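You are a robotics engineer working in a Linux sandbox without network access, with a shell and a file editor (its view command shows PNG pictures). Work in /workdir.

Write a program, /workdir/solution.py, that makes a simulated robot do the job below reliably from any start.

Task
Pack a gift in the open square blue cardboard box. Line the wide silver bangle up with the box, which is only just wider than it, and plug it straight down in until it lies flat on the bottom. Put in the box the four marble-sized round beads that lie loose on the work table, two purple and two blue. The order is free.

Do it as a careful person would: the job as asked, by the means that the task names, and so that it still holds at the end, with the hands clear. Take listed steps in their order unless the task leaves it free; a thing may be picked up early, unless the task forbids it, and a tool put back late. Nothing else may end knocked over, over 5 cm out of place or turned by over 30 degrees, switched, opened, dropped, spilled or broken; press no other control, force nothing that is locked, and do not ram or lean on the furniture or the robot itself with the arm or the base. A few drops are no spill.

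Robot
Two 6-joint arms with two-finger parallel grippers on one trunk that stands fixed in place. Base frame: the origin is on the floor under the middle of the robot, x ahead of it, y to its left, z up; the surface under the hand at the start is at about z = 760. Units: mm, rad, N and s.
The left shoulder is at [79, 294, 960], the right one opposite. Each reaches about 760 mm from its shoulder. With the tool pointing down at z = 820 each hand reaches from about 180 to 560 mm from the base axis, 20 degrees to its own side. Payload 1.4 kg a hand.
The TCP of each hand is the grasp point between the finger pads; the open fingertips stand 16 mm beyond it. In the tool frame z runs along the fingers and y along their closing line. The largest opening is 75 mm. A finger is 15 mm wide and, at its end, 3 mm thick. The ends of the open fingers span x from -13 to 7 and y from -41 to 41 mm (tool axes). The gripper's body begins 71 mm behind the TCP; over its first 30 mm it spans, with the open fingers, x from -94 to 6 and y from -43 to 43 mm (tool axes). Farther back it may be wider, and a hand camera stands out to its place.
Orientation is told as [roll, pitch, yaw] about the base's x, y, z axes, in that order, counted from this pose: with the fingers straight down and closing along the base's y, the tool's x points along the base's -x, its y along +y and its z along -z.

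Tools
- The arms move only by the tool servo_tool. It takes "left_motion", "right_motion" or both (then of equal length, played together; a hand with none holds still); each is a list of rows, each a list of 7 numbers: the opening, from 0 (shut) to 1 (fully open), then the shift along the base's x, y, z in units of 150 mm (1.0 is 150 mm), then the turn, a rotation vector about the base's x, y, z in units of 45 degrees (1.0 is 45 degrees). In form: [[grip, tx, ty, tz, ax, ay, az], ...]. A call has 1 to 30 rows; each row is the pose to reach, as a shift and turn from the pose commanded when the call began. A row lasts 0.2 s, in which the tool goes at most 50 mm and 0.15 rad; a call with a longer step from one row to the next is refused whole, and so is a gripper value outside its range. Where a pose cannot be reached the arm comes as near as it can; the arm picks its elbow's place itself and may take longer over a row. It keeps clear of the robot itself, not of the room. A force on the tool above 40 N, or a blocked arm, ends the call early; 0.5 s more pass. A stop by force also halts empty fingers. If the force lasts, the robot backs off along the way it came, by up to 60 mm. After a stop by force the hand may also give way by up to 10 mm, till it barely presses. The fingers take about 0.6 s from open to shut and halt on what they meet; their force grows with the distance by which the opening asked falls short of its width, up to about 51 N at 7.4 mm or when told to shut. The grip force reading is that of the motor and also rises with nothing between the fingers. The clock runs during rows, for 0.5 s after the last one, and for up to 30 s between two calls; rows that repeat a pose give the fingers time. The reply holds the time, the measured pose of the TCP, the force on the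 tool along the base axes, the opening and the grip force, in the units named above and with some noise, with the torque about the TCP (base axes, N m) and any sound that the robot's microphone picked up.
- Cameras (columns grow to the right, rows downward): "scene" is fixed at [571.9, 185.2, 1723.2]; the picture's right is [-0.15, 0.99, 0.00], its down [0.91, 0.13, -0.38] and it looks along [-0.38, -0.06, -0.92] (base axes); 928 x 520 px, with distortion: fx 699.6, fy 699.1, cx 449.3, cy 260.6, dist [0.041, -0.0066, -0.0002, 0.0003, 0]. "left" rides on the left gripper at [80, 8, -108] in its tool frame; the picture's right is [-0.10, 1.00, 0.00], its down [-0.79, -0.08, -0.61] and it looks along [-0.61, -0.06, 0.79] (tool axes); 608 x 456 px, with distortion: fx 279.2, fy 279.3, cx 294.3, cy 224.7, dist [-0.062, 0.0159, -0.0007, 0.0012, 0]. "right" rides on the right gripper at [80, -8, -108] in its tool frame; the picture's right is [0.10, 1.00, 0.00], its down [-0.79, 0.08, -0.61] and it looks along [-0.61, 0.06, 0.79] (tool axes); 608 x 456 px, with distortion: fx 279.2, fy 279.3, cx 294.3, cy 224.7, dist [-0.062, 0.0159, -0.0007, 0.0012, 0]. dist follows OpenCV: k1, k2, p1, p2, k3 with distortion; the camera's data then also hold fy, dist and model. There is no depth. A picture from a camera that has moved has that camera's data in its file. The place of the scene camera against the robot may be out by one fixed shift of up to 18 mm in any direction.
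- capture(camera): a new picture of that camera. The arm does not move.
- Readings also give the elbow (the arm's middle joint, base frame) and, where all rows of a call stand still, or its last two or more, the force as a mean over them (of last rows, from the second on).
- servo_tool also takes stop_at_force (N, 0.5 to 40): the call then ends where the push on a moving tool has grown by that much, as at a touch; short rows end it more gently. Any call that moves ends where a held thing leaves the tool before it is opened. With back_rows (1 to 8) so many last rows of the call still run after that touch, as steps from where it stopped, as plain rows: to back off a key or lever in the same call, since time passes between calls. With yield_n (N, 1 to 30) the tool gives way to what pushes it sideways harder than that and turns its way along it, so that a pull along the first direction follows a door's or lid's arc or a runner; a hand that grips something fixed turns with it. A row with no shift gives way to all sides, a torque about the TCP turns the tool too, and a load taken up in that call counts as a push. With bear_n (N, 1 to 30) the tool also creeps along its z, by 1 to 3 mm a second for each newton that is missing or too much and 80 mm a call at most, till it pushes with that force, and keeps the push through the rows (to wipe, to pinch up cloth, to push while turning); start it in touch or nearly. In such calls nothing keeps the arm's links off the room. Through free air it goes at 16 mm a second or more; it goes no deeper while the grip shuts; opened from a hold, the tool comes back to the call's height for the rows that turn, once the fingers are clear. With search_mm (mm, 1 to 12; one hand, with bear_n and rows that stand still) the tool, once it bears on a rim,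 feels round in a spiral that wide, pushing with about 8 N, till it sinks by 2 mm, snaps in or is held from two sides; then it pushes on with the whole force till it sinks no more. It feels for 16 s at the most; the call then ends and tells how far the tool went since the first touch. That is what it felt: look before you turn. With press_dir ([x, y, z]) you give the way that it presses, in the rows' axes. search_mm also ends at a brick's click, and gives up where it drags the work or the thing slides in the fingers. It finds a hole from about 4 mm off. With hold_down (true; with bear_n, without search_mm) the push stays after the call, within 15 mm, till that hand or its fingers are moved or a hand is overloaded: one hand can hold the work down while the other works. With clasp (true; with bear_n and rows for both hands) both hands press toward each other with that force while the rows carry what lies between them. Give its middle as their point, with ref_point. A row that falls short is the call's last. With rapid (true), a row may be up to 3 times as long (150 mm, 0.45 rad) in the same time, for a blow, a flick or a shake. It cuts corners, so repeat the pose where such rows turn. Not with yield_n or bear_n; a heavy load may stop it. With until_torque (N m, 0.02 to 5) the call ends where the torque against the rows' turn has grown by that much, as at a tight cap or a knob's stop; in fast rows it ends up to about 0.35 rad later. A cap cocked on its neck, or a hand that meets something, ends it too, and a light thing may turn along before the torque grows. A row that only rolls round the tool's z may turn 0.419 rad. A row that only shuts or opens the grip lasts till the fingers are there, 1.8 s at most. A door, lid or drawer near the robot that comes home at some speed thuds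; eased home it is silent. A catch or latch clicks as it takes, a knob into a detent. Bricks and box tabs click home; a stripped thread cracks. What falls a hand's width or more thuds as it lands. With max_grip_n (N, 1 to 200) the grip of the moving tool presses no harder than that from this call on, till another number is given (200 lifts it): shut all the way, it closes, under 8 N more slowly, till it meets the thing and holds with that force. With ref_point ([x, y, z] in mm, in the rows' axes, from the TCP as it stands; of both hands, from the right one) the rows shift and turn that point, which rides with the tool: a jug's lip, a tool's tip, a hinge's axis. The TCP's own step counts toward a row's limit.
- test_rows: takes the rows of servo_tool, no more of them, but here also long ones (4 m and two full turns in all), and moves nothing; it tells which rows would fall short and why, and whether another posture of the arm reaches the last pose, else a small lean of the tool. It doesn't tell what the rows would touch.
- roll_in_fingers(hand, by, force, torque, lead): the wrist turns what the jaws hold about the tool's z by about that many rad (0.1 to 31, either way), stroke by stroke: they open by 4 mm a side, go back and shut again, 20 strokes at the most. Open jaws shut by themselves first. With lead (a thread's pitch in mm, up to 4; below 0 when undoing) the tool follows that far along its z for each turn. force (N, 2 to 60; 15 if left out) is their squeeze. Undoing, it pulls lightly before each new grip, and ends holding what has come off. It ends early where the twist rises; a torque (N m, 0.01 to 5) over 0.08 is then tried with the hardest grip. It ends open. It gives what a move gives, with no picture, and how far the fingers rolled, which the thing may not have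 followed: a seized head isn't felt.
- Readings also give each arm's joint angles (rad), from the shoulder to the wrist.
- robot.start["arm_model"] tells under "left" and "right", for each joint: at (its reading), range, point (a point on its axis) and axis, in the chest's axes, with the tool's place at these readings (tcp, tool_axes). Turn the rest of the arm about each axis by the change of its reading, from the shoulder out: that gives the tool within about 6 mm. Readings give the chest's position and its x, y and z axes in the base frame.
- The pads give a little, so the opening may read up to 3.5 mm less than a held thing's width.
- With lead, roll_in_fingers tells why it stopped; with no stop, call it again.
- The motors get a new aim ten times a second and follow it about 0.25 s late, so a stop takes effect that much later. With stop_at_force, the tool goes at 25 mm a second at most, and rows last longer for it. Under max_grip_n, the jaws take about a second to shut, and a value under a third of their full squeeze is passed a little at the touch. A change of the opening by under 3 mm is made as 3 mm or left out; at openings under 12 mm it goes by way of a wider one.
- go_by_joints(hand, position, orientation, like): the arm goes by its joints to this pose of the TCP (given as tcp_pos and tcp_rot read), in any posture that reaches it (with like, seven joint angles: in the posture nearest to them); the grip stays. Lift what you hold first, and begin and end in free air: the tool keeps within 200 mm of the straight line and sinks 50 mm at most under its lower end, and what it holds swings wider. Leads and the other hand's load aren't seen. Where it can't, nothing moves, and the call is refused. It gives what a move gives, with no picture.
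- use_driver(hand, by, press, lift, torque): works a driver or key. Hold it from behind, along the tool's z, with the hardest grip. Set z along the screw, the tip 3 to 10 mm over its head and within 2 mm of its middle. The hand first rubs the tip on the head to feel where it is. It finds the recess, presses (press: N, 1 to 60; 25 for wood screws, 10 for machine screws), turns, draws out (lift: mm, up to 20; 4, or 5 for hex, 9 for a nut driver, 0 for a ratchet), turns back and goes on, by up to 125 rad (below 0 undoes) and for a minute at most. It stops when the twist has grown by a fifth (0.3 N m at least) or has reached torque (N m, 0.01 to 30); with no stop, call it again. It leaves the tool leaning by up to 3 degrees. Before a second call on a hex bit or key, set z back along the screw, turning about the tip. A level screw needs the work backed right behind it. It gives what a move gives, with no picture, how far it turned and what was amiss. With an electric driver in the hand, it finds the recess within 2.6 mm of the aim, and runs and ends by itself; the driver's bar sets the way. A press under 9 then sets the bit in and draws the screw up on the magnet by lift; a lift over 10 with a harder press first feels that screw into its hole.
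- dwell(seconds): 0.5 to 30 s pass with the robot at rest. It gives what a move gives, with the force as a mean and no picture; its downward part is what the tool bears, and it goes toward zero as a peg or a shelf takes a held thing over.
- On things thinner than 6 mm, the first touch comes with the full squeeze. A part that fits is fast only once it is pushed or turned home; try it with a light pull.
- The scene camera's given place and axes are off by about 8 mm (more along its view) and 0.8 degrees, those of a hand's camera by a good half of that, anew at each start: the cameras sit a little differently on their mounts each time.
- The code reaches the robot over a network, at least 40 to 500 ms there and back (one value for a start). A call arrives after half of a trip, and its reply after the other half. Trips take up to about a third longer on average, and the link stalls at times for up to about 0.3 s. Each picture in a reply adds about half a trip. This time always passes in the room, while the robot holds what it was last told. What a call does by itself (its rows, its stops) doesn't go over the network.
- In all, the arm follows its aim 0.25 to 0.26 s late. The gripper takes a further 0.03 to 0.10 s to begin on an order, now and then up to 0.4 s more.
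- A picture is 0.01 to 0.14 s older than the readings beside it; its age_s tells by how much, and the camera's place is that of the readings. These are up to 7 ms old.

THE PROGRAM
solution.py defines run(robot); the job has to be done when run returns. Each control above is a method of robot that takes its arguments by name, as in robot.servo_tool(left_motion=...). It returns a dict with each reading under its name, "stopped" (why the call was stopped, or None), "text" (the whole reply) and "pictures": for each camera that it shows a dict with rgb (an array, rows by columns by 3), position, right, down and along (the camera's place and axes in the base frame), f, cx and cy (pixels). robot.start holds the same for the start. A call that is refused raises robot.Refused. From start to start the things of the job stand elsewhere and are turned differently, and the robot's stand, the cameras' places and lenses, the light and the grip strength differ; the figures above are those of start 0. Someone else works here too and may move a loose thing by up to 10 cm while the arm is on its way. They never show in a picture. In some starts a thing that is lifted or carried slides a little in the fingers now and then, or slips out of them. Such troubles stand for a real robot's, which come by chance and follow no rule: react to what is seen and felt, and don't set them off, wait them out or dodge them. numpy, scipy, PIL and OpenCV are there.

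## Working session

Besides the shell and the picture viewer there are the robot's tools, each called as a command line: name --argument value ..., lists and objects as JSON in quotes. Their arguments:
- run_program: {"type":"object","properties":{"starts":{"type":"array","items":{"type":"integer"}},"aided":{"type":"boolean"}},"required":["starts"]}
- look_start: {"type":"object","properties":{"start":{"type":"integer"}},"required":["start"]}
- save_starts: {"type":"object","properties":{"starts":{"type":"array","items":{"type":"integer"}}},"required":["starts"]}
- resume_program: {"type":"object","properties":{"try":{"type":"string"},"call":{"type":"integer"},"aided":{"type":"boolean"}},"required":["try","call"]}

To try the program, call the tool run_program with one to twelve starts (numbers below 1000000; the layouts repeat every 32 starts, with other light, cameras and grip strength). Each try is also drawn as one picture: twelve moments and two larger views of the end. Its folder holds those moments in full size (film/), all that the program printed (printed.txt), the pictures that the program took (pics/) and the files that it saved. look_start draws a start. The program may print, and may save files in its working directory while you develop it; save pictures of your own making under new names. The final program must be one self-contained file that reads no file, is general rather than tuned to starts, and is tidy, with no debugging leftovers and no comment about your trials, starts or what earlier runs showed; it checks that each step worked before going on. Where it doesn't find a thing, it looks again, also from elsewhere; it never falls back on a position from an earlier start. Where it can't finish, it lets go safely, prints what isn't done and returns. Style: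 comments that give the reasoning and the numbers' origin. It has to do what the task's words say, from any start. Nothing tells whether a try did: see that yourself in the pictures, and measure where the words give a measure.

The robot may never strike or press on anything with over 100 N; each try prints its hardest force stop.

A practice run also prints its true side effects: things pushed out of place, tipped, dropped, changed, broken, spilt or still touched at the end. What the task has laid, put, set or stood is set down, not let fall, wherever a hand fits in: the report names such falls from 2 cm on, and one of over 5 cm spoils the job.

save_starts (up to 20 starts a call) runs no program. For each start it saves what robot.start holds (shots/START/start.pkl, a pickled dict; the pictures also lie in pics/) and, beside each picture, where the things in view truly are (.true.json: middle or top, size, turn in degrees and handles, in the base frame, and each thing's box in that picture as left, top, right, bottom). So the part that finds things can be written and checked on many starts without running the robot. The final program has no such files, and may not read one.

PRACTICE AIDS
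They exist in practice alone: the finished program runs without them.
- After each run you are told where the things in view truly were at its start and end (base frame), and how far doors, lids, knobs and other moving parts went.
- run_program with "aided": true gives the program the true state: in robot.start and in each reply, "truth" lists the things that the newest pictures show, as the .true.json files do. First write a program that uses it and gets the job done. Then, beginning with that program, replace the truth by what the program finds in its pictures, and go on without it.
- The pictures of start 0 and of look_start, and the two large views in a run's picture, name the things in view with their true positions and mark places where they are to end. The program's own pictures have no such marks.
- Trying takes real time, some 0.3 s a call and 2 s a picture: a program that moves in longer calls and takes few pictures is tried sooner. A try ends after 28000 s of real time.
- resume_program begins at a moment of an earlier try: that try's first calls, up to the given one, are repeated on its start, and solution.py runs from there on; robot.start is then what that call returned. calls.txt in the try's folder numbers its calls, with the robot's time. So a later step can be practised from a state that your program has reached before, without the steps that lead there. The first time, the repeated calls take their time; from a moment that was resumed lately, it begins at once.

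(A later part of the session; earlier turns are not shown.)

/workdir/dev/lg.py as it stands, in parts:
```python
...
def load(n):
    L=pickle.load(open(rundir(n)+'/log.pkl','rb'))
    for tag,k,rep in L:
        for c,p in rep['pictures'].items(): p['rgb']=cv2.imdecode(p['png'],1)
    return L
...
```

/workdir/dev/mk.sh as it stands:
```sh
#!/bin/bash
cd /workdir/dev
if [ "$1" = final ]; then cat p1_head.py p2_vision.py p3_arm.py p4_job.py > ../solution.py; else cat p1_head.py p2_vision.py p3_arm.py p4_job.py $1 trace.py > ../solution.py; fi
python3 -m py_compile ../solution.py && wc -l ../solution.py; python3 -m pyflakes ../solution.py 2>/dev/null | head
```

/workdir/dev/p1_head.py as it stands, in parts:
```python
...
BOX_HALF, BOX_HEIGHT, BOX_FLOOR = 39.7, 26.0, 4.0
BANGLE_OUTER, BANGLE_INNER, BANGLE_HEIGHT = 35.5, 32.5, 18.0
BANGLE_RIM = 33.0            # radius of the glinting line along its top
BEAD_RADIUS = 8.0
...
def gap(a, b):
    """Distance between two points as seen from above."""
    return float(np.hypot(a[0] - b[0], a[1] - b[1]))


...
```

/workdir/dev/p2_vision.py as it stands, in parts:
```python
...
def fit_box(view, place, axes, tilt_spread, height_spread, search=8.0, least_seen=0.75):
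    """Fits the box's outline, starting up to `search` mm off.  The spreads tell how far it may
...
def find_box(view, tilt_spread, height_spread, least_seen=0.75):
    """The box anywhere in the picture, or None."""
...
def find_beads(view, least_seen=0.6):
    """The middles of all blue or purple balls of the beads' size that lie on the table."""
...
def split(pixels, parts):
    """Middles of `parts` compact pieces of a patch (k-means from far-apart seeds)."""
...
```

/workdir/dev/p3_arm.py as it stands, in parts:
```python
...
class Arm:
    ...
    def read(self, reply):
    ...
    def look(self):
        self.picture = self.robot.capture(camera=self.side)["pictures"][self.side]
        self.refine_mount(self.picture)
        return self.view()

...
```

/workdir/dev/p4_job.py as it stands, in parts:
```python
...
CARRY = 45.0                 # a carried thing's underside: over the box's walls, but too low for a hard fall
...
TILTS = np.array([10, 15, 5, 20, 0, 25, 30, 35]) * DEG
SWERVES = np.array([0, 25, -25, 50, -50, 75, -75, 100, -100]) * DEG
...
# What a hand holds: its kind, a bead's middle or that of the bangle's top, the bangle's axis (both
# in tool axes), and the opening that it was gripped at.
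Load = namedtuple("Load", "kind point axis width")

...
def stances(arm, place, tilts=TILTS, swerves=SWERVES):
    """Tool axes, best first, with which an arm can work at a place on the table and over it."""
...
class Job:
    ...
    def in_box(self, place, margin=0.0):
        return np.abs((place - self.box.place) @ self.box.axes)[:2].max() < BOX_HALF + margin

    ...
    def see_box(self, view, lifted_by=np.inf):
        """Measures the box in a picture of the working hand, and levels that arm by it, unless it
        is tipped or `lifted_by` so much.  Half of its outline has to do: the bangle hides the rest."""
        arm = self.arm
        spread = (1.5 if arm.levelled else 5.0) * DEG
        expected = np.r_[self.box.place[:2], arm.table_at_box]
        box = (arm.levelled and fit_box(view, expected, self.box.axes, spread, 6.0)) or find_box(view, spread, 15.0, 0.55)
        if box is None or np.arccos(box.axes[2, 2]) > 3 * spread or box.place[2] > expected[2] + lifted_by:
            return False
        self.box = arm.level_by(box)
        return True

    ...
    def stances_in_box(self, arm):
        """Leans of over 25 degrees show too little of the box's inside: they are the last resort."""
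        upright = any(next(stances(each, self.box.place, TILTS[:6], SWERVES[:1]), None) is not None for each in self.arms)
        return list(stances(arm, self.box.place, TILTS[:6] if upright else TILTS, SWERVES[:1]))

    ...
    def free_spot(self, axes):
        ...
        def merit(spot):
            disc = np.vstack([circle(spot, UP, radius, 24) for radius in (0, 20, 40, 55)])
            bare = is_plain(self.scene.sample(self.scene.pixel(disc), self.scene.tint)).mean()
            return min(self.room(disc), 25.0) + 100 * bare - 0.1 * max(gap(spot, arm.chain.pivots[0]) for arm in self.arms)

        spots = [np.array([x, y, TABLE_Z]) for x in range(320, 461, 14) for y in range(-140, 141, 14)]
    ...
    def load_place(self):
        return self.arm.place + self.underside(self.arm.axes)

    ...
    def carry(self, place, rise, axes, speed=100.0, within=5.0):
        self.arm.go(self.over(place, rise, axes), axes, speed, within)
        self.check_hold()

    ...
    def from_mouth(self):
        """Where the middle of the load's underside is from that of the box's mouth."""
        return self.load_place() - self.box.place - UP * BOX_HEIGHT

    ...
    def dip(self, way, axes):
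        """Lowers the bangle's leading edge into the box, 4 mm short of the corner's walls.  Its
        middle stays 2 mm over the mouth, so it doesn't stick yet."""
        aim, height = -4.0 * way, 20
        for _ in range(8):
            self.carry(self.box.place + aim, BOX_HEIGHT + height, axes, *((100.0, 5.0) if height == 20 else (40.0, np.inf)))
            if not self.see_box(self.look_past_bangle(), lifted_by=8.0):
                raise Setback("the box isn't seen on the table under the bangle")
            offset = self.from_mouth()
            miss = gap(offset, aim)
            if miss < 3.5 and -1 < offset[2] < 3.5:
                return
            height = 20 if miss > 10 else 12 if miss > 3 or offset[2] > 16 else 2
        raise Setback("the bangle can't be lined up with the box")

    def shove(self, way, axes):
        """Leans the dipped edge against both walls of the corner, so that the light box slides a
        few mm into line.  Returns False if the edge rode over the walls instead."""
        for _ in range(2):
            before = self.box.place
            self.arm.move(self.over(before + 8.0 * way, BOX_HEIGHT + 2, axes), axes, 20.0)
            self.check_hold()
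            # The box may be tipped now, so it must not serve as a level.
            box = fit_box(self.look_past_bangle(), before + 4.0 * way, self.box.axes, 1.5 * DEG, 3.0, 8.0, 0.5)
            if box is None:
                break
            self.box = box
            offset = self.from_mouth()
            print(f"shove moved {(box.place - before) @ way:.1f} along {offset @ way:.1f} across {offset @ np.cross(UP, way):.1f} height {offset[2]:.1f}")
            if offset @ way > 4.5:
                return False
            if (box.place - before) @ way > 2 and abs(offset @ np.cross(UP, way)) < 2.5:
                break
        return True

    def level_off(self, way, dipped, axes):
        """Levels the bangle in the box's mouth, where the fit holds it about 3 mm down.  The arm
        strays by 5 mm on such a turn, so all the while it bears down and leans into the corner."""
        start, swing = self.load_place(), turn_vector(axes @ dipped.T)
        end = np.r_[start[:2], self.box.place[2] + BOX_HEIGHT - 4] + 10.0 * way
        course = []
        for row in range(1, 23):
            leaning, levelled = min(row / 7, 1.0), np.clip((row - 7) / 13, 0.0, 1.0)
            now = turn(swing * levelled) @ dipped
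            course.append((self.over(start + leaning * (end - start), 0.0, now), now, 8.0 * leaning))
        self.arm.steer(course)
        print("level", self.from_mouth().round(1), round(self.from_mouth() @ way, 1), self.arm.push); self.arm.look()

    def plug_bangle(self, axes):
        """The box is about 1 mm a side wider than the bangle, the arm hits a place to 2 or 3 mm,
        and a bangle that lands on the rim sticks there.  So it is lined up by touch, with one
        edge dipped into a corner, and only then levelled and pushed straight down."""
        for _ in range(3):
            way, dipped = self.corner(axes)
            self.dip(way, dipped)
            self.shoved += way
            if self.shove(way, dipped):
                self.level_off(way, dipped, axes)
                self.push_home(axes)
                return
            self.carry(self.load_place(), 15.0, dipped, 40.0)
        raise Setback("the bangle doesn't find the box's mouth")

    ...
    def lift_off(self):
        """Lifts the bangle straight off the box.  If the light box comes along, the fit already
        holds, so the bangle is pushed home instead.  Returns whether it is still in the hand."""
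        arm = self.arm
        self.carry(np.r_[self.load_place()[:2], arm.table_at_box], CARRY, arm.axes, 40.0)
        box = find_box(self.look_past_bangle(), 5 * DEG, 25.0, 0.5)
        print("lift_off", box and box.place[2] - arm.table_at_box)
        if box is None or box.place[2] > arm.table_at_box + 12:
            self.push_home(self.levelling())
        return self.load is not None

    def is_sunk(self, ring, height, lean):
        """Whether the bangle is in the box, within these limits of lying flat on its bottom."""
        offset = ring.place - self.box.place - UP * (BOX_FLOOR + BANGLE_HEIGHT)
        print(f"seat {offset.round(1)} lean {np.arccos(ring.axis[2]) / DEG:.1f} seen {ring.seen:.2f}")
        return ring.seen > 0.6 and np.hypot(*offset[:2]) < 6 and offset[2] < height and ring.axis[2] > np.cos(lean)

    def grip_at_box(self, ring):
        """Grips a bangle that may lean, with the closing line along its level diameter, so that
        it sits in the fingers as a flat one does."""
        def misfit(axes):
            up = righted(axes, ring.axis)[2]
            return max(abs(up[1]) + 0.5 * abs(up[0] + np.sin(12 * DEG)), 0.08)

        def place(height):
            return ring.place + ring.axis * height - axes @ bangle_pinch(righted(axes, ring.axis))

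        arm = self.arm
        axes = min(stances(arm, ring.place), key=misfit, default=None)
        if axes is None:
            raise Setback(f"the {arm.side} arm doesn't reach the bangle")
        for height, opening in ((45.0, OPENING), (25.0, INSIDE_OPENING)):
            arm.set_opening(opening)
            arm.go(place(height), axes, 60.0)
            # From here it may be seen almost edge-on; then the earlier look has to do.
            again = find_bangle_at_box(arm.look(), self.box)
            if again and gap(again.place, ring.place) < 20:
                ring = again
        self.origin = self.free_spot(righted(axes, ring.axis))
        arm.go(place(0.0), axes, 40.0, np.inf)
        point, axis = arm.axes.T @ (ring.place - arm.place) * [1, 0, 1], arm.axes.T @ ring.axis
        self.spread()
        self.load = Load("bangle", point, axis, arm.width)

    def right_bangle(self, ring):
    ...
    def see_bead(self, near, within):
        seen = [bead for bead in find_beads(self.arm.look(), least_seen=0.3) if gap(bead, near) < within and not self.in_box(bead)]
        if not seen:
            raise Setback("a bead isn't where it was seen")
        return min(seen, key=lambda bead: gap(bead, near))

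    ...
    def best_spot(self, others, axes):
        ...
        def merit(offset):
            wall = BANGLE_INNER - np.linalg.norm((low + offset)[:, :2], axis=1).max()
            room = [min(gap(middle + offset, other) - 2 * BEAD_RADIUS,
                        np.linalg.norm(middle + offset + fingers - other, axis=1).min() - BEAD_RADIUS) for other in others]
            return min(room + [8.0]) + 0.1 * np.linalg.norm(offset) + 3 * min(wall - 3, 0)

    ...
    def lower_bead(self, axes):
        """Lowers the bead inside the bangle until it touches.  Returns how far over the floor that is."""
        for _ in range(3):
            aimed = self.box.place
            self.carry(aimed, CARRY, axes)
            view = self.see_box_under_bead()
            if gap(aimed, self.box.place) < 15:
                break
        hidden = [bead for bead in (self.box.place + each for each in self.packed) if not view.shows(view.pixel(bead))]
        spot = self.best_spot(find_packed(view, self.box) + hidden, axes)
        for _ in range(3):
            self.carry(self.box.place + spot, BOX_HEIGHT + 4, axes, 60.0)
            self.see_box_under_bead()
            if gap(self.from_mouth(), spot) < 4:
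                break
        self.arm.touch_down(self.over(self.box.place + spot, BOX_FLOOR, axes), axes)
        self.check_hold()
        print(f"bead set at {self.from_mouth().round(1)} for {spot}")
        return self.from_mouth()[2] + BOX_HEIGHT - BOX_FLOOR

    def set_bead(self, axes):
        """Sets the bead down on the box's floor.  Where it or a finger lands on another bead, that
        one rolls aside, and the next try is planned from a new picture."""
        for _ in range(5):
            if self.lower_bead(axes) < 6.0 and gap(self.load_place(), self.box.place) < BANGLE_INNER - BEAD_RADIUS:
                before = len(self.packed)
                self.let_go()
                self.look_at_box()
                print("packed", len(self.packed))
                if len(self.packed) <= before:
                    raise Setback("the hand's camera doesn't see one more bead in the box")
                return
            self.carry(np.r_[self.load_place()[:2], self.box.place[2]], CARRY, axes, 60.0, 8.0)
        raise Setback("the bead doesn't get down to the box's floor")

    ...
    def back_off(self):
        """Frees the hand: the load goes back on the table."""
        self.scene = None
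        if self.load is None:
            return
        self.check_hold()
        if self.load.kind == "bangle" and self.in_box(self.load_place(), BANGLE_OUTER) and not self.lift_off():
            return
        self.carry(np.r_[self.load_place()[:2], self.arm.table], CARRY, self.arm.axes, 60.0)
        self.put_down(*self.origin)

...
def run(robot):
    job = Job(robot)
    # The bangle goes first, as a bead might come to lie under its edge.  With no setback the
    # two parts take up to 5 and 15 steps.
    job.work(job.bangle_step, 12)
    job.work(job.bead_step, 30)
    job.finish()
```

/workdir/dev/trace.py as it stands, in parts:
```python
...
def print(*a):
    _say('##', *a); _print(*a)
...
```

run_program --starts '[0,1,2]' --aided true

```text
start 0: the program ran to its end; ended at 161 s after 91 calls; force stops 0; side effects: none; picture: runs/030_start0/film.png
truly, at the start (base frame, mm): silver bangle middle [436.0, 153.0, 769.0], turned 56.0 degrees; gift box middle [299.0, 93.0, 773.0], turned -158.0 degrees; large amethyst bead middle [273.0, -19.0, 768.0], turned 113.0 degrees; large amethyst bead middle [311.0, 436.0, 768.0], turned -63.0 degrees; large lapis bead middle [455.0, -203.0, 768.0], turned 22.0 degrees; large lapis bead middle [425.0, -38.0, 768.0], turned -152.0 degrees; chain-nose pliers middle [580.0, 147.0, 764.0], turned -90.0 degrees; chain-nose pliers handle middle [616.0, 155.0, 764.0], turned to -0.0 degrees (shut 17.0, open 0.0); peacock pendant middle [588.0, 47.0, 766.0], turned -90.0 degrees; round pendant blank middle [566.0, -32.0, 761.0], turned -90.0 degrees; flat-nose pliers middle [607.0, 373.0, 764.0], turned -18.0 degrees; stone bead link middle [609.0, 63.0, 764.0], turned 90.0 degrees; wire-wrapped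 silk bead middle [633.0, 84.0, 765.0], turned -128.0 degrees; stone bead link middle [609.0, 32.0, 764.0], turned -90.0 degrees; stone bead link middle [653.0, 100.0, 764.0], turned 45.0 degrees; flat-nose pliers handle middle [610.0, 408.0, 764.0], turned to -0.0 degrees (shut 17.0, open 0.0)
truly, at the end (base frame, mm): silver bangle middle [282.0, 95.0, 773.0], turned -15.0 degrees; gift box middle [282.0, 96.0, 773.0], turned -160.0 degrees; large amethyst bead middle [273.0, -19.0, 768.0], turned 113.0 degrees; large amethyst bead middle [311.0, 436.0, 768.0], turned -63.0 degrees; large lapis bead middle [455.0, -203.0, 768.0], turned 22.0 degrees; large lapis bead middle [425.0, -38.0, 768.0], turned -152.0 degrees; leather polishing block middle [570.0, -480.0, 772.0], turned -20.0 degrees; turquoise bead middle [575.0, 455.0, 764.0], turned -43.0 degrees; steel bench block middle [590.0, 570.0, 769.0], turned -84.0 degrees; flat-nose pliers middle [607.0, 373.0, 764.0], turned -18.0 degrees; flat-nose pliers handle middle [610.0, 408.0, 764.0], turned to -0.0 degrees (shut 17.0, open 0.0); howlite bead middle [560.0, -305.0, 764.0], turned 4.0 degrees; measuring jug middle [620.0, -680.0, 832.0], turned 155.0 degrees
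truly, parts that move: chain-nose pliers handle turns from 17 (shut) to 0 (open) degrees: -0 at the start, -0 to -0 on the way, -0 at the end; flat-nose pliers handle turns from 17 (shut) to 0 (open) degrees: -0 at the start, -0 to -0 on the way, -0 at the end; round-nose pliers handle turns from 17 (shut) to 0 (open) degrees: -0 at the start, -0 to -0 on the way, -0 at the end
phase bangle near
dropped
the bangle has left the fingers
seat [50.5 30.1 14.6] lean 30.0 seen 0.00
seat [50.5 30.1 14.6] lean 30.0 seen 0.00
lift_off -0.019396063449107714
shove moved 4.2 along 3.7 across 1.0 height 0.2
level [-14.1   0.9 -16.7] 13.0 2.1
seat [ 0.1 -0.5  0.3] lean 0.7 seen 0.89
Not done: only 0 of the 4 beads are seen in the box.

start 1: the program ran to its end; ended at 205 s after 113 calls; force stops 0; side effects: none; picture: runs/030_start1/film.png
truly, at the start (base frame, mm): silver bangle middle [380.0, 260.0, 769.0], turned 3.0 degrees; gift box middle [414.0, 48.0, 773.0], turned -94.0 degrees; large amethyst bead middle [313.0, -301.0, 768.0], turned 20.0 degrees; large amethyst bead middle [266.0, 387.0, 768.0], turned 56.0 degrees; large lapis bead middle [296.0, -238.0, 768.0], turned -101.0 degrees; large lapis bead middle [287.0, -132.0, 768.0], turned -18.0 degrees; round pendant blank middle [566.0, -82.0, 761.0], turned -90.0 degrees; peacock pendant middle [588.0, -3.0, 766.0], turned -90.0 degrees; chain-nose pliers middle [580.0, 97.0, 764.0], turned -90.0 degrees; round-nose pliers handle middle [589.0, -265.0, 764.0], turned to -0.0 degrees (shut 17.0, open 0.0); stone bead link middle [609.0, -18.0, 764.0], turned -90.0 degrees; wire-wrapped silk bead middle [626.0, -44.0, 765.0], turned -91.0 degrees; stone bead link middle [609.0,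 13.0, 764.0], turned 90.0 degrees; stone bead link middle [639.0, -68.0, 764.0], turned 174.0 degrees; round-nose pliers middle [613.0, -292.0, 764.0], turned 28.0 degrees; howlite bead middle [560.0, -355.0, 764.0], turned 4.0 degrees
truly, at the end (base frame, mm): silver bangle middle [418.0, 37.0, 773.0], turned 56.0 degrees; gift box middle [418.0, 37.0, 773.0], turned -90.0 degrees; large amethyst bead middle [313.0, -301.0, 768.0], turned 20.0 degrees; large amethyst bead middle [266.0, 387.0, 768.0], turned 56.0 degrees; large lapis bead middle [296.0, -238.0, 768.0], turned -101.0 degrees; large lapis bead middle [287.0, -132.0, 768.0], turned -18.0 degrees; leather polishing block middle [570.0, -530.0, 772.0], turned -20.0 degrees; howlite bead middle [560.0, -355.0, 764.0], turned 4.0 degrees
truly, parts that move: round-nose pliers handle turns from 17 (shut) to 0 (open) degrees: -0 at the start, -0 to -0 on the way, -0 at the end; chain-nose pliers handle turns from 17 (shut) to 0 (open) degrees: -0 at the start, -0 to -0 on the way, -0 at the end; flat-nose pliers handle turns from 17 (shut) to 0 (open) degrees: -0 at the start, -0 to -0 on the way, -0 at the end
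phase bangle near
dropped
the bangle has left the fingers
seat [-33.1  53.3  12.5] lean 20.0 seen 0.00
seat [-33.1  53.3  12.5] lean 20.0 seen 0.00
lift_off None
seat [-28.6  53.9  13.5] lean 30.0 seen 0.00
seat [-28.6  53.9  13.5] lean 30.0 seen 0.00
lift_off -1.3117192097486168
shove moved 4.0 along 3.6 across -1.1 height 1.5
level [-12.9  -4.7 -16.8] 12.1 1.6
seat [-0.1  0.1 -0.1] lean 0.3 seen 0.88
Not done: only 0 of the 4 beads are seen in the box.

start 2: the program ran to its end; ended at 171 s after 98 calls; force stops 0; side effects: none; picture: runs/030_start2/film.png
truly, at the start (base frame, mm): silver bangle middle [484.0, 127.0, 769.0], turned -60.0 degrees; gift box middle [496.0, 6.0, 773.0], turned 68.0 degrees; large amethyst bead middle [495.0, -247.0, 768.0], turned -170.0 degrees; large amethyst bead middle [401.0, 363.0, 768.0], turned 63.0 degrees; large lapis bead middle [361.0, -200.0, 768.0], turned 163.0 degrees; large lapis bead middle [478.0, -115.0, 768.0], turned -39.0 degrees; round pendant blank middle [616.0, -132.0, 761.0], turned -90.0 degrees; peacock pendant middle [638.0, -53.0, 766.0], turned -90.0 degrees; stone bead link middle [659.0, -68.0, 764.0], turned -90.0 degrees; chain-nose pliers middle [630.0, 47.0, 764.0], turned -90.0 degrees; stone bead link middle [659.0, -37.0, 764.0], turned 90.0 degrees; wire-wrapped silk bead middle [676.0, -94.0, 765.0], turned -91.0 degrees; round-nose pliers handle middle [639.0, -315.0, 764.0], turned to -0.0 degrees (shut 17.0, open 0.0); flat-nose pliers middle [657.0, 273.0, 764.0], turned -18.0 degrees
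truly, at the end (base frame, mm): silver bangle middle [496.0, -8.0, 773.0], turned -77.0 degrees; gift box middle [497.0, -7.0, 773.0], turned 68.0 degrees; large amethyst bead middle [495.0, -247.0, 768.0], turned -170.0 degrees; large amethyst bead middle [401.0, 363.0, 768.0], turned 63.0 degrees; large lapis bead middle [361.0, -200.0, 768.0], turned 163.0 degrees; large lapis bead middle [478.0, -115.0, 768.0], turned -39.0 degrees; leather polishing block middle [620.0, -580.0, 772.0], turned -20.0 degrees; howlite bead middle [610.0, -405.0, 764.0], turned 4.0 degrees
truly, parts that move: round-nose pliers handle turns from 17 (shut) to 0 (open) degrees: -0 at the start, -0 to -0 on the way, -0 at the end; chain-nose pliers handle turns from 17 (shut) to 0 (open) degrees: -0 at the start, -0 to -0 on the way, -0 at the end; flat-nose pliers handle turns from 17 (shut) to 0 (open) degrees: -0 at the start, -0 to -0 on the way, -0 at the end
phase bangle edge
dropped
the bangle has left the fingers
seat [ 6. 33. 22.] lean 0.0 seen 0.00
seat [ 6. 33. 22.] lean 0.0 seen 0.00
lift_off 0.21602571828941564
shove moved 5.5 along 2.5 across -1.0 height -2.0
level [ -2.6 -10.5 -17.7] 8.7 2.7
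seat [-0.8 -1.1 -0. ] lean 0.3 seen 0.89
Not done: only 0 of the 4 beads are seen in the box.
```

```bash
cd /workdir/dev && cp p4_job.py p4_v8.py && python3 - <<'EOF'
import re
s=open('p4_job.py').read()
def rep(a,b):
    global s
    assert s.count(a)==1,(s.count(a),a)
    s=s.replace(a,b)
rep('''# in tool axes), and the opening that it was gripped at.
Load = namedtuple("Load", "kind point axis width")''','''# in tool axes), the opening that it was gripped at, and whether it has been down in the box's mouth.
Load = namedtuple("Load", "kind point axis width in_mouth", defaults=[False])''')
rep('''            self.carry(self.box.place + aim, BOX_HEIGHT + height, axes, *((100.0, 5.0) if height == 20 else (40.0, np.inf)))
''','''            if height == 2:
                self.load = self.load._replace(in_mouth=True)
            speed, within = (100.0, 5.0) if height == 20 else (40.0, np.inf)
            self.carry(self.box.place + aim, BOX_HEIGHT + height, axes, speed, within)
''')
rep('''            self.shoved += way
''','''            self.load = self.load._replace(in_mouth=True)
            self.shoved += way
''')
rep('''        arm = self.arm
        self.carry(np.r_[self.load_place()[:2], arm.table_at_box], CARRY, arm.axes, 40.0)
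''','''        arm, self.load = self.arm, self.load._replace(in_mouth=False)
        self.carry(np.r_[self.load_place()[:2], arm.table_at_box], CARRY, arm.axes, 40.0)
''')
rep('''        self.load = Load("bangle", point, axis, arm.width)
''','''        self.load = Load("bangle", point, axis, arm.width, gap(ring.place, self.box.place) < 15)
''')
rep('''        if self.load.kind == "bangle" and self.in_box(self.load_place(), BANGLE_OUTER) and not self.lift_off():
''','''        if self.load.in_mouth and not self.lift_off():
''')
for start in ('print(f"shove moved','print("level"','print("lift_off"','print(f"seat ','print(f"bead set at','print("packed"'):
    lines=s.split('\n'); hit=[l for l in lines if l.strip().startswith(start)]
    assert len(hit)==1,start
    s='\n'.join(l for l in lines if l is not hit[0])
open('p4_job.py','w').write(s)
EOF
grep -n "print" p[1-4]_{head,vision,arm,job}.py 2>/dev/null; sed -n '/def look_past_bangle/,/def dip/p' p4_job.py; awk 'length>120{print FILENAME": "FNR": "length}' p1_head.py p2_vision.py p3_arm.py p4_job.py
```

```text
p4_job.py:661:                print(missing)
p4_job.py:664:                print(setback)
p4_job.py:676:                print(setback)
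p4_job.py:678:            print("Not done: the bangle isn't seen on the bottom of the box.")
p4_job.py:680:            print(f"Not done: only {len(self.packed)} of the {BEAD_COUNT} beads are seen in the box.")
    def look_past_bangle(self):
        """A picture in which the held bangle is marked as covering what lies behind it."""
        view, axis = self.arm.look(), self.arm.axes @ self.load.axis
        bottom = circle(self.load_place(), axis, BANGLE_RIM, 24)
        top = bottom + axis * BANGLE_HEIGHT
        for i in range(24):
            view.cover(np.array([top[i], top[i - 1], bottom[i], bottom[i - 1]]), 5)
        return view

    def from_mouth(self):
        """Where the middle of the load's underside is from that of the box's mouth."""
        return self.load_place() - self.box.place - UP * BOX_HEIGHT

    def corner(self, axes):
        """The level way to a corner of the box, and tool axes that dip the bangle toward it.
        A way across the arm is best: mainly its first joint moves then, so the height holds.
        Each try shifts the box by about 15 mm, so a second one goes back the other way."""
        outward = level(self.box.place - self.arm.chain.pivots[0])
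        ways = level(BOX_CORNERS[:4] @ self.box.axes.T)
        for way in sorted(ways, key=lambda way: abs(way @ outward + 0.01) + 0.1 * way @ self.shoved):
            dipped = turn(np.cross(UP, way) * DIP) @ axes
            if self.arm.can_reach(self.over(self.box.place, BOX_HEIGHT + 10, dipped), dipped):
                return way, dipped
        raise Setback("the arm can't dip the bangle into the box")

    def dip(self, way, axes):
p4_job.py: 135: 122
p4_job.py: 215: 122
p4_job.py: 251: 123
p4_job.py: 532: 131
p4_job.py: 584: 123
```

```bash
cd /workdir/dev && python3 - <<'EOF'
s=open('p4_job.py').read()
def rep(a,b):
    global s
    assert s.count(a)==1,(s.count(a),a)
    s=s.replace(a,b)
rep('''            if height == 2:
                self.load = self.load._replace(in_mouth=True)
''','')
rep('''            self.load = self.load._replace(in_mouth=True)
            self.shoved += way
''','''            self.shoved += way
''')
rep('''            self.carry(self.box.place + aim, BOX_HEIGHT + height, axes, speed, within)
''','''            self.carry(self.box.place + aim, BOX_HEIGHT + height, axes, speed, within)
            if height == 2 or self.from_mouth()[2] < 8:
                self.load = self.load._replace(in_mouth=True)
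''')
rep('''        box = (arm.levelled and fit_box(view, expected, self.box.axes, spread, 6.0)) or find_box(view, spread, 15.0, 0.55)
''','''        box = fit_box(view, expected, self.box.axes, spread, 6.0) if arm.levelled else None
        box = box or find_box(view, spread, 15.0, 0.55)
''')
rep('''        upright = any(next(stances(each, self.box.place, TILTS[:6], SWERVES[:1]), None) is not None for each in self.arms)
''','''        upright = any(list(stances(each, self.box.place, TILTS[:6], SWERVES[:1])) for each in self.arms)
''')
rep('''            return min(self.room(disc), 25.0) + 100 * bare - 0.1 * max(gap(spot, arm.chain.pivots[0]) for arm in self.arms)
''','''            reach = max(gap(spot, arm.chain.pivots[0]) for arm in self.arms)
            return min(self.room(disc), 25.0) + 100 * bare - 0.1 * reach
''')
rep('''        seen = [bead for bead in find_beads(self.arm.look(), least_seen=0.3) if gap(bead, near) < within and not self.in_box(bead)]
''','''        beads = find_beads(self.arm.look(), least_seen=0.3)
        seen = [bead for bead in beads if gap(bead, near) < within and not self.in_box(bead)]
''')
rep('''            room = [min(gap(middle + offset, other) - 2 * BEAD_RADIUS,
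                        np.linalg.norm(middle + offset + fingers - other, axis=1).min() - BEAD_RADIUS) for other in others]
''','''            spot = middle + offset
            room = [gap(spot, other) - 2 * BEAD_RADIUS for other in others]
            room += [np.linalg.norm(spot + fingers - other, axis=1).min() - BEAD_RADIUS for other in others]
''')
rep('''    # The bangle goes first, as a bead might come to lie under its edge.  With no setback the
    # two parts take up to 5 and 15 steps.
''','''    # The bangle goes first, as a bead might come to lie under its edge.  Each thing takes one
    # step, or two if it changes hands, and a last one checks; the rest is room for setbacks.
''')
s=s.lstrip('\n')
open('p4_job.py','w').write(s.rstrip('\n')+'\n')
for f in ('p1_head.py','p2_vision.py','p3_arm.py'):
    t=open(f).read().strip('\n')
    open(f,'w').write(t+'\n\n\n')
EOF
./mk.sh final; cp ../solution.py final_a.py; python3 -m pycodestyle --max-line-length=120 ../solution.py 2>&1 | head; python3 - <<'EOF'
import re,ast
s=open('/workdir/solution.py').read()
t=ast.parse(s)
names=set()
for n in ast.walk(t):
    if isinstance(n,(ast.FunctionDef,ast.ClassDef)): names.add(n.name)
    if isinstance(n,ast.Attribute) and isinstance(n.ctx,ast.Store): names.add(n.attr)
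for n in t.body:
    if isinstance(n,ast.Assign):
        for x in ast.walk(n.targets[0]):
            if isinstance(x,ast.Name): names.add(x.id)
print([n for n in names if len(re.findall(r'\b'+n+r'\b',s))<2])
print([ (i+1,len(l)) for i,l in enumerate(s.split('\n')) if len(l)>120], '\n\n\n\n' in s)
print(re.findall(r'(?i).*\b(?:trial|debug|truth|earlier run|start \d).*',s))
EOF
```

```text
1566 ../solution.py
python3.13: No module named pycodestyle
['run', 'BANGLE_OUTER']
[] False
['    trial = view.pixel(points[::2] - shifts[:, None])', '    rise = view.sample(trial + 2 * normals[::2], grey) - view.sample(trial - 2 * normals[::2], grey)']
```

```bash
cd /workdir/dev && sed -i 's/^BANGLE_OUTER, BANGLE_INNER, BANGLE_HEIGHT = 35.5, 32.5, 18.0/BANGLE_INNER, BANGLE_HEIGHT = 32.5, 18.0/' p1_head.py && sed -i 's/    trial = view.pixel(points\[::2\]/    moved = view.pixel(points[::2]/; s/view.sample(trial + 2/view.sample(moved + 2/; s/view.sample(trial - 2/view.sample(moved - 2/' p2_vision.py && grep -n "BANGLE_OUTER\|trial" p1_head.py p2_vision.py p3_arm.py p4_job.py; ./mk.sh
```

```text
1654 ../solution.py
```

run_program --starts '[72,73,74,75,76,77,78,79]'

```text
start 72: the program ran to its end; ended at 237 s after 157 calls; force stops 0; side effects: none; picture: runs/031_start72/film.png
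truly, at the start (base frame, mm): silver bangle middle [294.0, 197.0, 769.0], turned -124.0 degrees; gift box middle [453.0, 53.0, 773.0], turned 113.0 degrees; large amethyst bead middle [305.0, -223.0, 768.0], turned 53.0 degrees; large amethyst bead middle [284.0, 292.0, 768.0], turned -114.0 degrees; large lapis bead middle [456.0, -183.0, 768.0], turned 0.0 degrees; large lapis bead middle [285.0, -118.0, 768.0], turned -112.0 degrees; round pendant blank middle [566.0, -32.0, 761.0], turned -90.0 degrees; chain-nose pliers middle [580.0, 147.0, 764.0], turned -90.0 degrees; peacock pendant middle [588.0, 48.0, 766.0], turned -90.0 degrees; round-nose pliers handle middle [589.0, -215.0, 764.0], turned to -0.0 degrees (shut 17.0, open 0.0); stone bead link middle [609.0, 63.0, 764.0], turned 90.0 degrees; chain-nose pliers handle middle [616.0, 155.0, 764.0], turned to -0.0 degrees (shut 17.0, open 0.0); stone bead link middle [609.0, 32.0, 764.0], turned -90.0 degrees; wire-wrapped silk bead middle [626.0, 7.0, 765.0], turned -91.0 degrees; round-nose pliers middle [613.0, -242.0, 764.0], turned 28.0 degrees; wire-wrapped silk bead middle [633.0, 84.0, 765.0], turned -128.0 degrees
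truly, at the end (base frame, mm): silver bangle middle [460.0, 64.0, 773.0], turned -135.0 degrees; gift box middle [460.0, 64.0, 773.0], turned 111.0 degrees; large amethyst bead middle [457.0, 81.0, 772.0], turned 47.0 degrees; large amethyst bead middle [446.0, 69.0, 772.0], turned -80.0 degrees; large lapis bead middle [471.0, 61.0, 772.0], turned 25.0 degrees; large lapis bead middle [458.0, 40.0, 772.0], turned -117.0 degrees; leather polishing block middle [570.0, -480.0, 772.0], turned -20.0 degrees; turquoise bead middle [575.0, 455.0, 764.0], turned -43.0 degrees; copper disc middle [565.0, 635.0, 761.0], turned -90.0 degrees; steel bench block middle [590.0, 570.0, 769.0], turned -84.0 degrees; flat-nose pliers middle [607.0, 373.0, 764.0], turned -18.0 degrees; flat-nose pliers handle middle [610.0, 408.0, 764.0], turned to -0.0 degrees (shut 17.0, open 0.0); copper disc middle [605.0, 650.0, 761.0], turned -90.0 degrees; measuring jug middle [620.0, -680.0, 832.0], turned 155.0 degrees; finger ring middle [630.0, -590.0, 762.0], turned -90.0 degrees; copper disc middle [632.0, 623.0, 761.0], turned -90.0 degrees
truly, parts that move: round-nose pliers handle turns from 17 (shut) to 0 (open) degrees: -0 at the start, -0 to -0 on the way, -0 at the end; chain-nose pliers handle turns from 17 (shut) to 0 (open) degrees: -0 at the start, -0 to -0 on the way, -0 at the end; flat-nose pliers handle turns from 17 (shut) to 0 (open) degrees: -0 at the start, -0 to -0 on the way, -0 at the end

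start 73: the program ran to its end; ended at 413 s after 232 calls; force stops 0; side effects: none; picture: runs/031_start73/film.png
truly, at the start (base frame, mm): silver bangle middle [544.0, 134.0, 769.0], turned 156.0 degrees; gift box middle [512.0, -90.0, 773.0], turned 17.0 degrees; large amethyst bead middle [360.0, -222.0, 768.0], turned 139.0 degrees; large amethyst bead middle [414.0, 418.0, 768.0], turned -131.0 degrees; large lapis bead middle [500.0, -366.0, 768.0], turned 116.0 degrees; large lapis bead middle [371.0, -1.0, 768.0], turned -74.0 degrees; copper disc middle [615.0, 585.0, 761.0], turned -90.0 degrees; steel bench block middle [640.0, 520.0, 769.0], turned -84.0 degrees; flat-nose pliers middle [657.0, 323.0, 764.0], turned -18.0 degrees
truly, at the end (base frame, mm): silver bangle middle [493.0, -81.0, 773.0], turned 104.0 degrees; gift box middle [493.0, -81.0, 773.0], turned 14.0 degrees; large amethyst bead middle [475.0, -91.0, 772.0], turned 135.0 degrees; large amethyst bead middle [484.0, -73.0, 772.0], turned 142.0 degrees; large lapis bead middle [500.0, -94.0, 772.0], turned 162.0 degrees; large lapis bead middle [511.0, -77.0, 772.0], turned -79.0 degrees; leather polishing block middle [620.0, -530.0, 772.0], turned -20.0 degrees; howlite bead middle [610.0, -355.0, 764.0], turned 4.0 degrees
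truly, parts that move: chain-nose pliers handle turns from 17 (shut) to 0 (open) degrees: -0 at the start, -0 to -0 on the way, -0 at the end; round-nose pliers handle turns from 17 (shut) to 0 (open) degrees: -0 at the start, -0 to -0 on the way, -0 at the end; kitchen scale tare button slides from 0 (shut) to 2 (open) mm: -0 at the start, -0 to -0 on the way, -0 at the end; caliper slide slides from 0 (shut) to 100 (open) mm: 22 at the start, 22 to 22 on the way, 22 at the end; flat-nose pliers handle turns from 17 (shut) to 0 (open) degrees: -0 at the start, -0 to -0 on the way, -0 at the end

start 74: the program ran to its end; ended at 285 s after 169 calls; force stops 0; side effects: none; picture: runs/031_start74/film.png
truly, at the start (base frame, mm): silver bangle middle [485.0, 145.0, 769.0], turned -47.0 degrees; gift box middle [500.0, 28.0, 773.0], turned 152.0 degrees; large amethyst bead middle [433.0, -110.0, 768.0], turned -116.0 degrees; large amethyst bead middle [492.0, 352.0, 768.0], turned -118.0 degrees; large lapis bead middle [350.0, -167.0, 768.0], turned -164.0 degrees; large lapis bead middle [315.0, -61.0, 768.0], turned 92.0 degrees; round pendant blank middle [616.0, -82.0, 761.0], turned -90.0 degrees; peacock pendant middle [638.0, -3.0, 766.0], turned -90.0 degrees; chain-nose pliers middle [630.0, 97.0, 764.0], turned -90.0 degrees; round-nose pliers handle middle [639.0, -265.0, 764.0], turned to -0.0 degrees (shut 17.0, open 0.0); stone bead link middle [659.0, -18.0, 764.0], turned -90.0 degrees; wire-wrapped silk bead middle [676.0, -44.0, 765.0], turned -91.0 degrees; stone bead link middle [659.0, 13.0, 764.0], turned 90.0 degrees; round-nose pliers middle [663.0, -292.0, 764.0], turned 28.0 degrees; chain-nose pliers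 handle middle [666.0, 105.0, 764.0], turned to -0.0 degrees (shut 17.0, open 0.0)
truly, at the end (base frame, mm): silver bangle middle [490.0, 42.0, 773.0], turned -47.0 degrees; gift box middle [490.0, 42.0, 773.0], turned 164.0 degrees; large amethyst bead middle [487.0, 54.0, 772.0], turned -92.0 degrees; large amethyst bead middle [493.0, 25.0, 772.0], turned -37.0 degrees; large lapis bead middle [512.0, 53.0, 772.0], turned -139.0 degrees; large lapis bead middle [470.0, 43.0, 772.0], turned 136.0 degrees; leather polishing block middle [620.0, -530.0, 772.0], turned -20.0 degrees; copper disc middle [615.0, 585.0, 761.0], turned -90.0 degrees; turquoise bead middle [625.0, 405.0, 764.0], turned -43.0 degrees; steel bench block middle [640.0, 520.0, 769.0], turned -84.0 degrees; howlite bead middle [610.0, -355.0, 764.0], turned 4.0 degrees
truly, parts that move: round-nose pliers handle turns from 17 (shut) to 0 (open) degrees: -0 at the start, -0 to -0 on the way, -0 at the end; chain-nose pliers handle turns from 17 (shut) to 0 (open) degrees: -0 at the start, -0 to -0 on the way, -0 at the end; flat-nose pliers handle turns from 17 (shut) to 0 (open) degrees: -0 at the start, -0 to -0 on the way, -0 at the end

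start 75: the program ran to its end; ended at 340 s after 317 calls; force stops 0; side effects: none; picture: runs/031_start75/film.png
truly, at the start (base frame, mm): silver bangle middle [455.0, 249.0, 769.0], turned 160.0 degrees; gift box middle [333.0, -83.0, 773.0], turned 129.0 degrees; large amethyst bead middle [291.0, -167.0, 768.0], turned -47.0 degrees; large amethyst bead middle [261.0, 299.0, 768.0], turned -91.0 degrees; large lapis bead middle [347.0, -251.0, 768.0], turned -138.0 degrees; large lapis bead middle [440.0, -124.0, 768.0], turned 76.0 degrees; round pendant blank middle [566.0, -32.0, 761.0], turned -90.0 degrees; turquoise bead middle [575.0, 455.0, 764.0], turned -43.0 degrees; round-nose pliers handle middle [589.0, -215.0, 764.0], turned to -0.0 degrees (shut 17.0, open 0.0); flat-nose pliers middle [607.0, 373.0, 764.0], turned -18.0 degrees; round-nose pliers middle [613.0, -242.0, 764.0], turned 28.0 degrees; steel bench block middle [590.0, 570.0, 769.0], turned -84.0 degrees; flat-nose pliers handle middle [610.0, 408.0, 764.0], turned to -0.0 degrees (shut 17.0, open 0.0); copper disc middle [565.0, 635.0, 761.0], turned -90.0 degrees; peacock pendant middle [588.0, 47.0, 766.0], turned -90.0 degrees; stone bead link middle [609.0, 32.0, 764.0], turned -90.0 degrees
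truly, at the end (base frame, mm): silver bangle middle [320.0, -78.0, 773.0], turned 114.0 degrees; gift box middle [320.0, -78.0, 773.0], turned 129.0 degrees; large amethyst bead middle [336.0, -63.0, 772.0], turned -36.0 degrees; large amethyst bead middle [262.0, 299.0, 768.0], turned -82.0 degrees; large lapis bead middle [309.0, -86.0, 772.0], turned -107.0 degrees; large lapis bead middle [319.0, -72.0, 772.0], turned 91.0 degrees; flat-nose pliers middle [607.0, 373.0, 764.0], turned -18.0 degrees; turquoise bead middle [575.0, 455.0, 764.0], turned -43.0 degrees; chain-nose pliers middle [580.0, 147.0, 764.0], turned -90.0 degrees; leather polishing block middle [570.0, -480.0, 772.0], turned -20.0 degrees; flat-nose pliers handle middle [610.0, 408.0, 764.0], turned to -0.0 degrees (shut 17.0, open 0.0); chain-nose pliers handle middle [616.0, 155.0, 764.0], turned to -0.0 degrees (shut 17.0, open 0.0); howlite bead middle [560.0, -305.0, 764.0], turned 4.0 degrees; peacock pendant middle [588.0, 47.0, 766.0], turned -90.0 degrees; measuring jug middle [620.0, -680.0, 832.0], turned 155.0 degrees; finger ring middle [630.0, -590.0, 762.0], turned -90.0 degrees
truly, parts that move: round-nose pliers handle turns from 17 (shut) to 0 (open) degrees: -0 at the start, -0 to -0 on the way, -0 at the end; flat-nose pliers handle turns from 17 (shut) to 0 (open) degrees: -0 at the start, -0 to -0 on the way, -0 at the end; chain-nose pliers handle turns from 17 (shut) to 0 (open) degrees: -0 at the start, -0 to -0 on the way, -0 at the end
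the bead doesn't get down to the box's floor
a bead isn't where it was seen
the left arm can't get to [240. 515. 950.]
the left arm can't get to [240. 515. 950.]
the left arm can't get to [240. 515. 950.]
the left arm can't get to [240. 515. 950.]
the left arm can't get to [240. 515. 950.]
the left arm can't get to [240. 515. 950.]
the left arm can't get to [240. 515. 950.]
the left arm can't get to [240. 515. 950.]
the left arm can't get to [240. 515. 950.]
the left arm can't get to [240. 515. 950.]
the left arm can't get to [240. 515. 950.]
the left arm can't get to [240. 515. 950.]
the left arm can't get to [240. 515. 950.]
the left arm can't get to [240. 515. 950.]
the left arm can't get to [240. 515. 950.]
the left arm can't get to [240. 515. 950.]
the left arm can't get to [240. 515. 950.]
the left arm can't get to [240. 515. 950.]
the left arm can't get to [240. 515. 950.]
the left arm can't get to [240. 515. 950.]
the left arm can't get to [240. 515. 950.]
the left arm can't get to [240. 515. 950.]
the left arm can't get to [240. 515. 950.]
the left arm can't get to [240. 515. 950.]
the left arm can't get to [240. 515. 950.]
the left arm can't get to [240. 515. 950.]
Not done: only 3 of the 4 beads are seen in the box.

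start 76: the program ran to its end; ended at 217 s after 178 calls; force stops 0; side effects: none; picture: runs/031_start76/film.png
truly, at the start (base frame, mm): silver bangle middle [317.0, 110.0, 769.0], turned 102.0 degrees; gift box middle [351.0, -75.0, 773.0], turned -127.0 degrees; large amethyst bead middle [365.0, -308.0, 768.0], turned -19.0 degrees; large amethyst bead middle [334.0, 379.0, 768.0], turned -110.0 degrees; large lapis bead middle [441.0, -377.0, 768.0], turned 156.0 degrees; large lapis bead middle [341.0, -158.0, 768.0], turned 65.0 degrees; howlite bead middle [560.0, -355.0, 764.0], turned 4.0 degrees; round-nose pliers handle middle [589.0, -265.0, 764.0], turned to -0.0 degrees (shut 17.0, open 0.0); round-nose pliers middle [613.0, -292.0, 764.0], turned 28.0 degrees; round pendant blank middle [566.0, -82.0, 761.0], turned -90.0 degrees; chain-nose pliers middle [580.0, 97.0, 764.0], turned -90.0 degrees; peacock pendant middle [588.0, -3.0, 766.0], turned -90.0 degrees; stone bead link middle [609.0, 13.0, 764.0], turned 90.0 degrees; chain-nose pliers handle middle [616.0, 105.0, 764.0], turned to -0.0 degrees (shut 17.0, open 0.0); stone bead link middle [609.0, -18.0, 764.0], turned -90.0 degrees; wire-wrapped silk bead middle [626.0, -44.0, 765.0], turned -91.0 degrees
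truly, at the end (base frame, mm): silver bangle middle [327.0, -70.0, 773.0], turned 89.0 degrees; gift box middle [327.0, -70.0, 773.0], turned -124.0 degrees; large amethyst bead middle [315.0, -83.0, 772.0], turned 27.0 degrees; large amethyst bead middle [310.0, -53.0, 772.0], turned -166.0 degrees; large lapis bead middle [325.0, -70.0, 772.0], turned -149.0 degrees; large lapis bead middle [344.0, -87.0, 772.0], turned 93.0 degrees; leather polishing block middle [570.0, -530.0, 772.0], turned -20.0 degrees; howlite bead middle [560.0, -355.0, 764.0], turned 4.0 degrees
truly, parts that move: round-nose pliers handle turns from 17 (shut) to 0 (open) degrees: -0 at the start, -0 to -0 on the way, -0 at the end; chain-nose pliers handle turns from 17 (shut) to 0 (open) degrees: -0 at the start, -0 to -0 on the way, -0 at the end; flat-nose pliers handle turns from 17 (shut) to 0 (open) degrees: -0 at the start, -0 to -0 on the way, -0 at the end; kitchen scale tare button slides from 0 (shut) to 2 (open) mm: -0 at the start, -0 to -0 on the way, -0 at the end

start 77: the program ran to its end; ended at 275 s after 187 calls; force stops 0; side effects: none; picture: runs/031_start77/film.png
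truly, at the start (base frame, mm): silver bangle middle [450.0, 244.0, 769.0], turned 151.0 degrees; gift box middle [465.0, 106.0, 773.0], turned -39.0 degrees; large amethyst bead middle [374.0, -281.0, 768.0], turned -136.0 degrees; large amethyst bead middle [460.0, 329.0, 768.0], turned 127.0 degrees; large lapis bead middle [348.0, -203.0, 768.0], turned -134.0 degrees; large lapis bead middle [473.0, -84.0, 768.0], turned -108.0 degrees; round pendant blank middle [616.0, -32.0, 761.0], turned -90.0 degrees; turquoise bead middle [625.0, 455.0, 764.0], turned -43.0 degrees; peacock pendant middle [638.0, 47.0, 766.0], turned -90.0 degrees; steel bench block middle [640.0, 570.0, 769.0], turned -84.0 degrees; copper disc middle [615.0, 635.0, 761.0], turned -90.0 degrees
truly, at the end (base frame, mm): silver bangle middle [461.0, 115.0, 773.0], turned 133.0 degrees; gift box middle [461.0, 115.0, 773.0], turned -37.0 degrees; large amethyst bead middle [458.0, 103.0, 772.0], turned -72.0 degrees; large amethyst bead middle [443.0, 121.0, 772.0], turned 96.0 degrees; large lapis bead middle [466.0, 125.0, 772.0], turned -100.0 degrees; large lapis bead middle [482.0, 103.0, 772.0], turned -128.0 degrees; leather polishing block middle [620.0, -480.0, 772.0], turned -20.0 degrees; turquoise bead middle [625.0, 455.0, 764.0], turned -43.0 degrees; copper disc middle [615.0, 635.0, 761.0], turned -90.0 degrees; steel bench block middle [640.0, 570.0, 769.0], turned -84.0 degrees
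truly, parts that move: chain-nose pliers handle turns from 17 (shut) to 0 (open) degrees: -0 at the start, -0 to -0 on the way, -0 at the end; flat-nose pliers handle turns from 17 (shut) to 0 (open) degrees: -0 at the start, -0 to -0 on the way, -0 at the end; round-nose pliers handle turns from 17 (shut) to 0 (open) degrees: -0 at the start, -0 to -0 on the way, -0 at the end

start 78: the program ran to its end; ended at 310 s after 240 calls; force stops 0; side effects: none; picture: runs/031_start78/film.png
truly, at the start (base frame, mm): silver bangle middle [501.0, 225.0, 769.0], turned 94.0 degrees; gift box middle [472.0, 121.0, 773.0], turned -11.0 degrees; large amethyst bead middle [444.0, -247.0, 768.0], turned -77.0 degrees; large amethyst bead middle [499.0, 291.0, 768.0], turned -176.0 degrees; large lapis bead middle [398.0, -339.0, 768.0], turned 27.0 degrees; large lapis bead middle [463.0, -69.0, 768.0], turned -82.0 degrees; round pendant blank middle [616.0, -32.0, 761.0], turned -90.0 degrees; round-nose pliers handle middle [639.0, -215.0, 764.0], turned to -0.0 degrees (shut 17.0, open 0.0); howlite bead middle [610.0, -305.0, 764.0], turned 4.0 degrees; round-nose pliers middle [663.0, -242.0, 764.0], turned 28.0 degrees
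truly, at the end (base frame, mm): silver bangle middle [454.0, 102.0, 773.0], turned 79.0 degrees; gift box middle [454.0, 102.0, 773.0], turned -12.0 degrees; large amethyst bead middle [453.0, 99.0, 772.0], turned -15.0 degrees; large amethyst bead middle [437.0, 112.0, 772.0], turned 169.0 degrees; large lapis bead middle [469.0, 120.0, 772.0], turned 152.0 degrees; large lapis bead middle [476.0, 99.0, 772.0], turned -110.0 degrees; leather polishing block middle [620.0, -480.0, 772.0], turned -20.0 degrees
truly, parts that move: round-nose pliers handle turns from 17 (shut) to 0 (open) degrees: -0 at the start, -0 to -0 on the way, -0 at the end; chain-nose pliers handle turns from 17 (shut) to 0 (open) degrees: -0 at the start, -0 to -0 on the way, -0 at the end; flat-nose pliers handle turns from 17 (shut) to 0 (open) degrees: -0 at the start, -0 to -0 on the way, -0 at the end; kitchen scale tare button slides from 0 (shut) to 2 (open) mm: -0 at the start, -0 to -0 on the way, -0 at the end

start 79: the program ran to its end; ended at 330 s after 234 calls; force stops 0; side effects: none; picture: runs/031_start79/film.png
truly, at the start (base frame, mm): silver bangle middle [408.0, 97.0, 769.0], turned 87.0 degrees; gift box middle [532.0, 51.0, 773.0], turned -129.0 degrees; large amethyst bead middle [437.0, -213.0, 768.0], turned -2.0 degrees; large amethyst bead middle [446.0, 235.0, 768.0], turned 82.0 degrees; large lapis bead middle [376.0, -332.0, 768.0], turned -77.0 degrees; large lapis bead middle [478.0, -110.0, 768.0], turned 12.0 degrees; chain-nose pliers middle [630.0, 97.0, 764.0], turned -90.0 degrees; round pendant blank middle [616.0, -82.0, 761.0], turned -90.0 degrees; peacock pendant middle [638.0, -3.0, 766.0], turned -90.0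 degrees; chain-nose pliers handle middle [666.0, 105.0, 764.0], turned to -0.0 degrees (shut 17.0, open 0.0); stone bead link middle [659.0, 13.0, 764.0], turned 90.0 degrees; round-nose pliers handle middle [639.0, -265.0, 764.0], turned to -0.0 degrees (shut 17.0, open 0.0); stone bead link middle [659.0, -18.0, 764.0], turned -90.0 degrees; wire-wrapped silk bead middle [683.0, 34.0, 765.0], turned -128.0 degrees; round-nose pliers middle [663.0, -292.0, 764.0], turned 28.0 degrees; flat-nose pliers middle [657.0, 323.0, 764.0], turned -18.0 degrees
truly, at the end (base frame, mm): silver bangle middle [526.0, 70.0, 773.0], turned 90.0 degrees; gift box middle [527.0, 70.0, 773.0], turned -130.0 degrees; large amethyst bead middle [520.0, 62.0, 772.0], turned 49.0 degrees; large amethyst bead middle [511.0, 80.0, 772.0], turned 56.0 degrees; large lapis bead middle [540.0, 88.0, 772.0], turned -14.0 degrees; large lapis bead middle [544.0, 61.0, 772.0], turned 54.0 degrees; leather polishing block middle [620.0, -530.0, 772.0], turned -20.0 degrees; copper disc middle [615.0, 585.0, 761.0], turned -90.0 degrees; howlite bead middle [610.0, -355.0, 764.0], turned 4.0 degrees; turquoise bead middle [625.0, 405.0, 764.0], turned -43.0 degrees; steel bench block middle [640.0, 520.0, 769.0], turned -84.0 degrees
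truly, parts that move: chain-nose pliers handle turns from 17 (shut) to 0 (open) degrees: -0 at the start, -0 to -0 on the way, -0 at the end; round-nose pliers handle turns from 17 (shut) to 0 (open) degrees: -0 at the start, -0 to -0 on the way, -0 at the end; flat-nose pliers handle turns from 17 (shut) to 0 (open) degrees: -0 at the start, -0 to -0 on the way, -0 at the end
```

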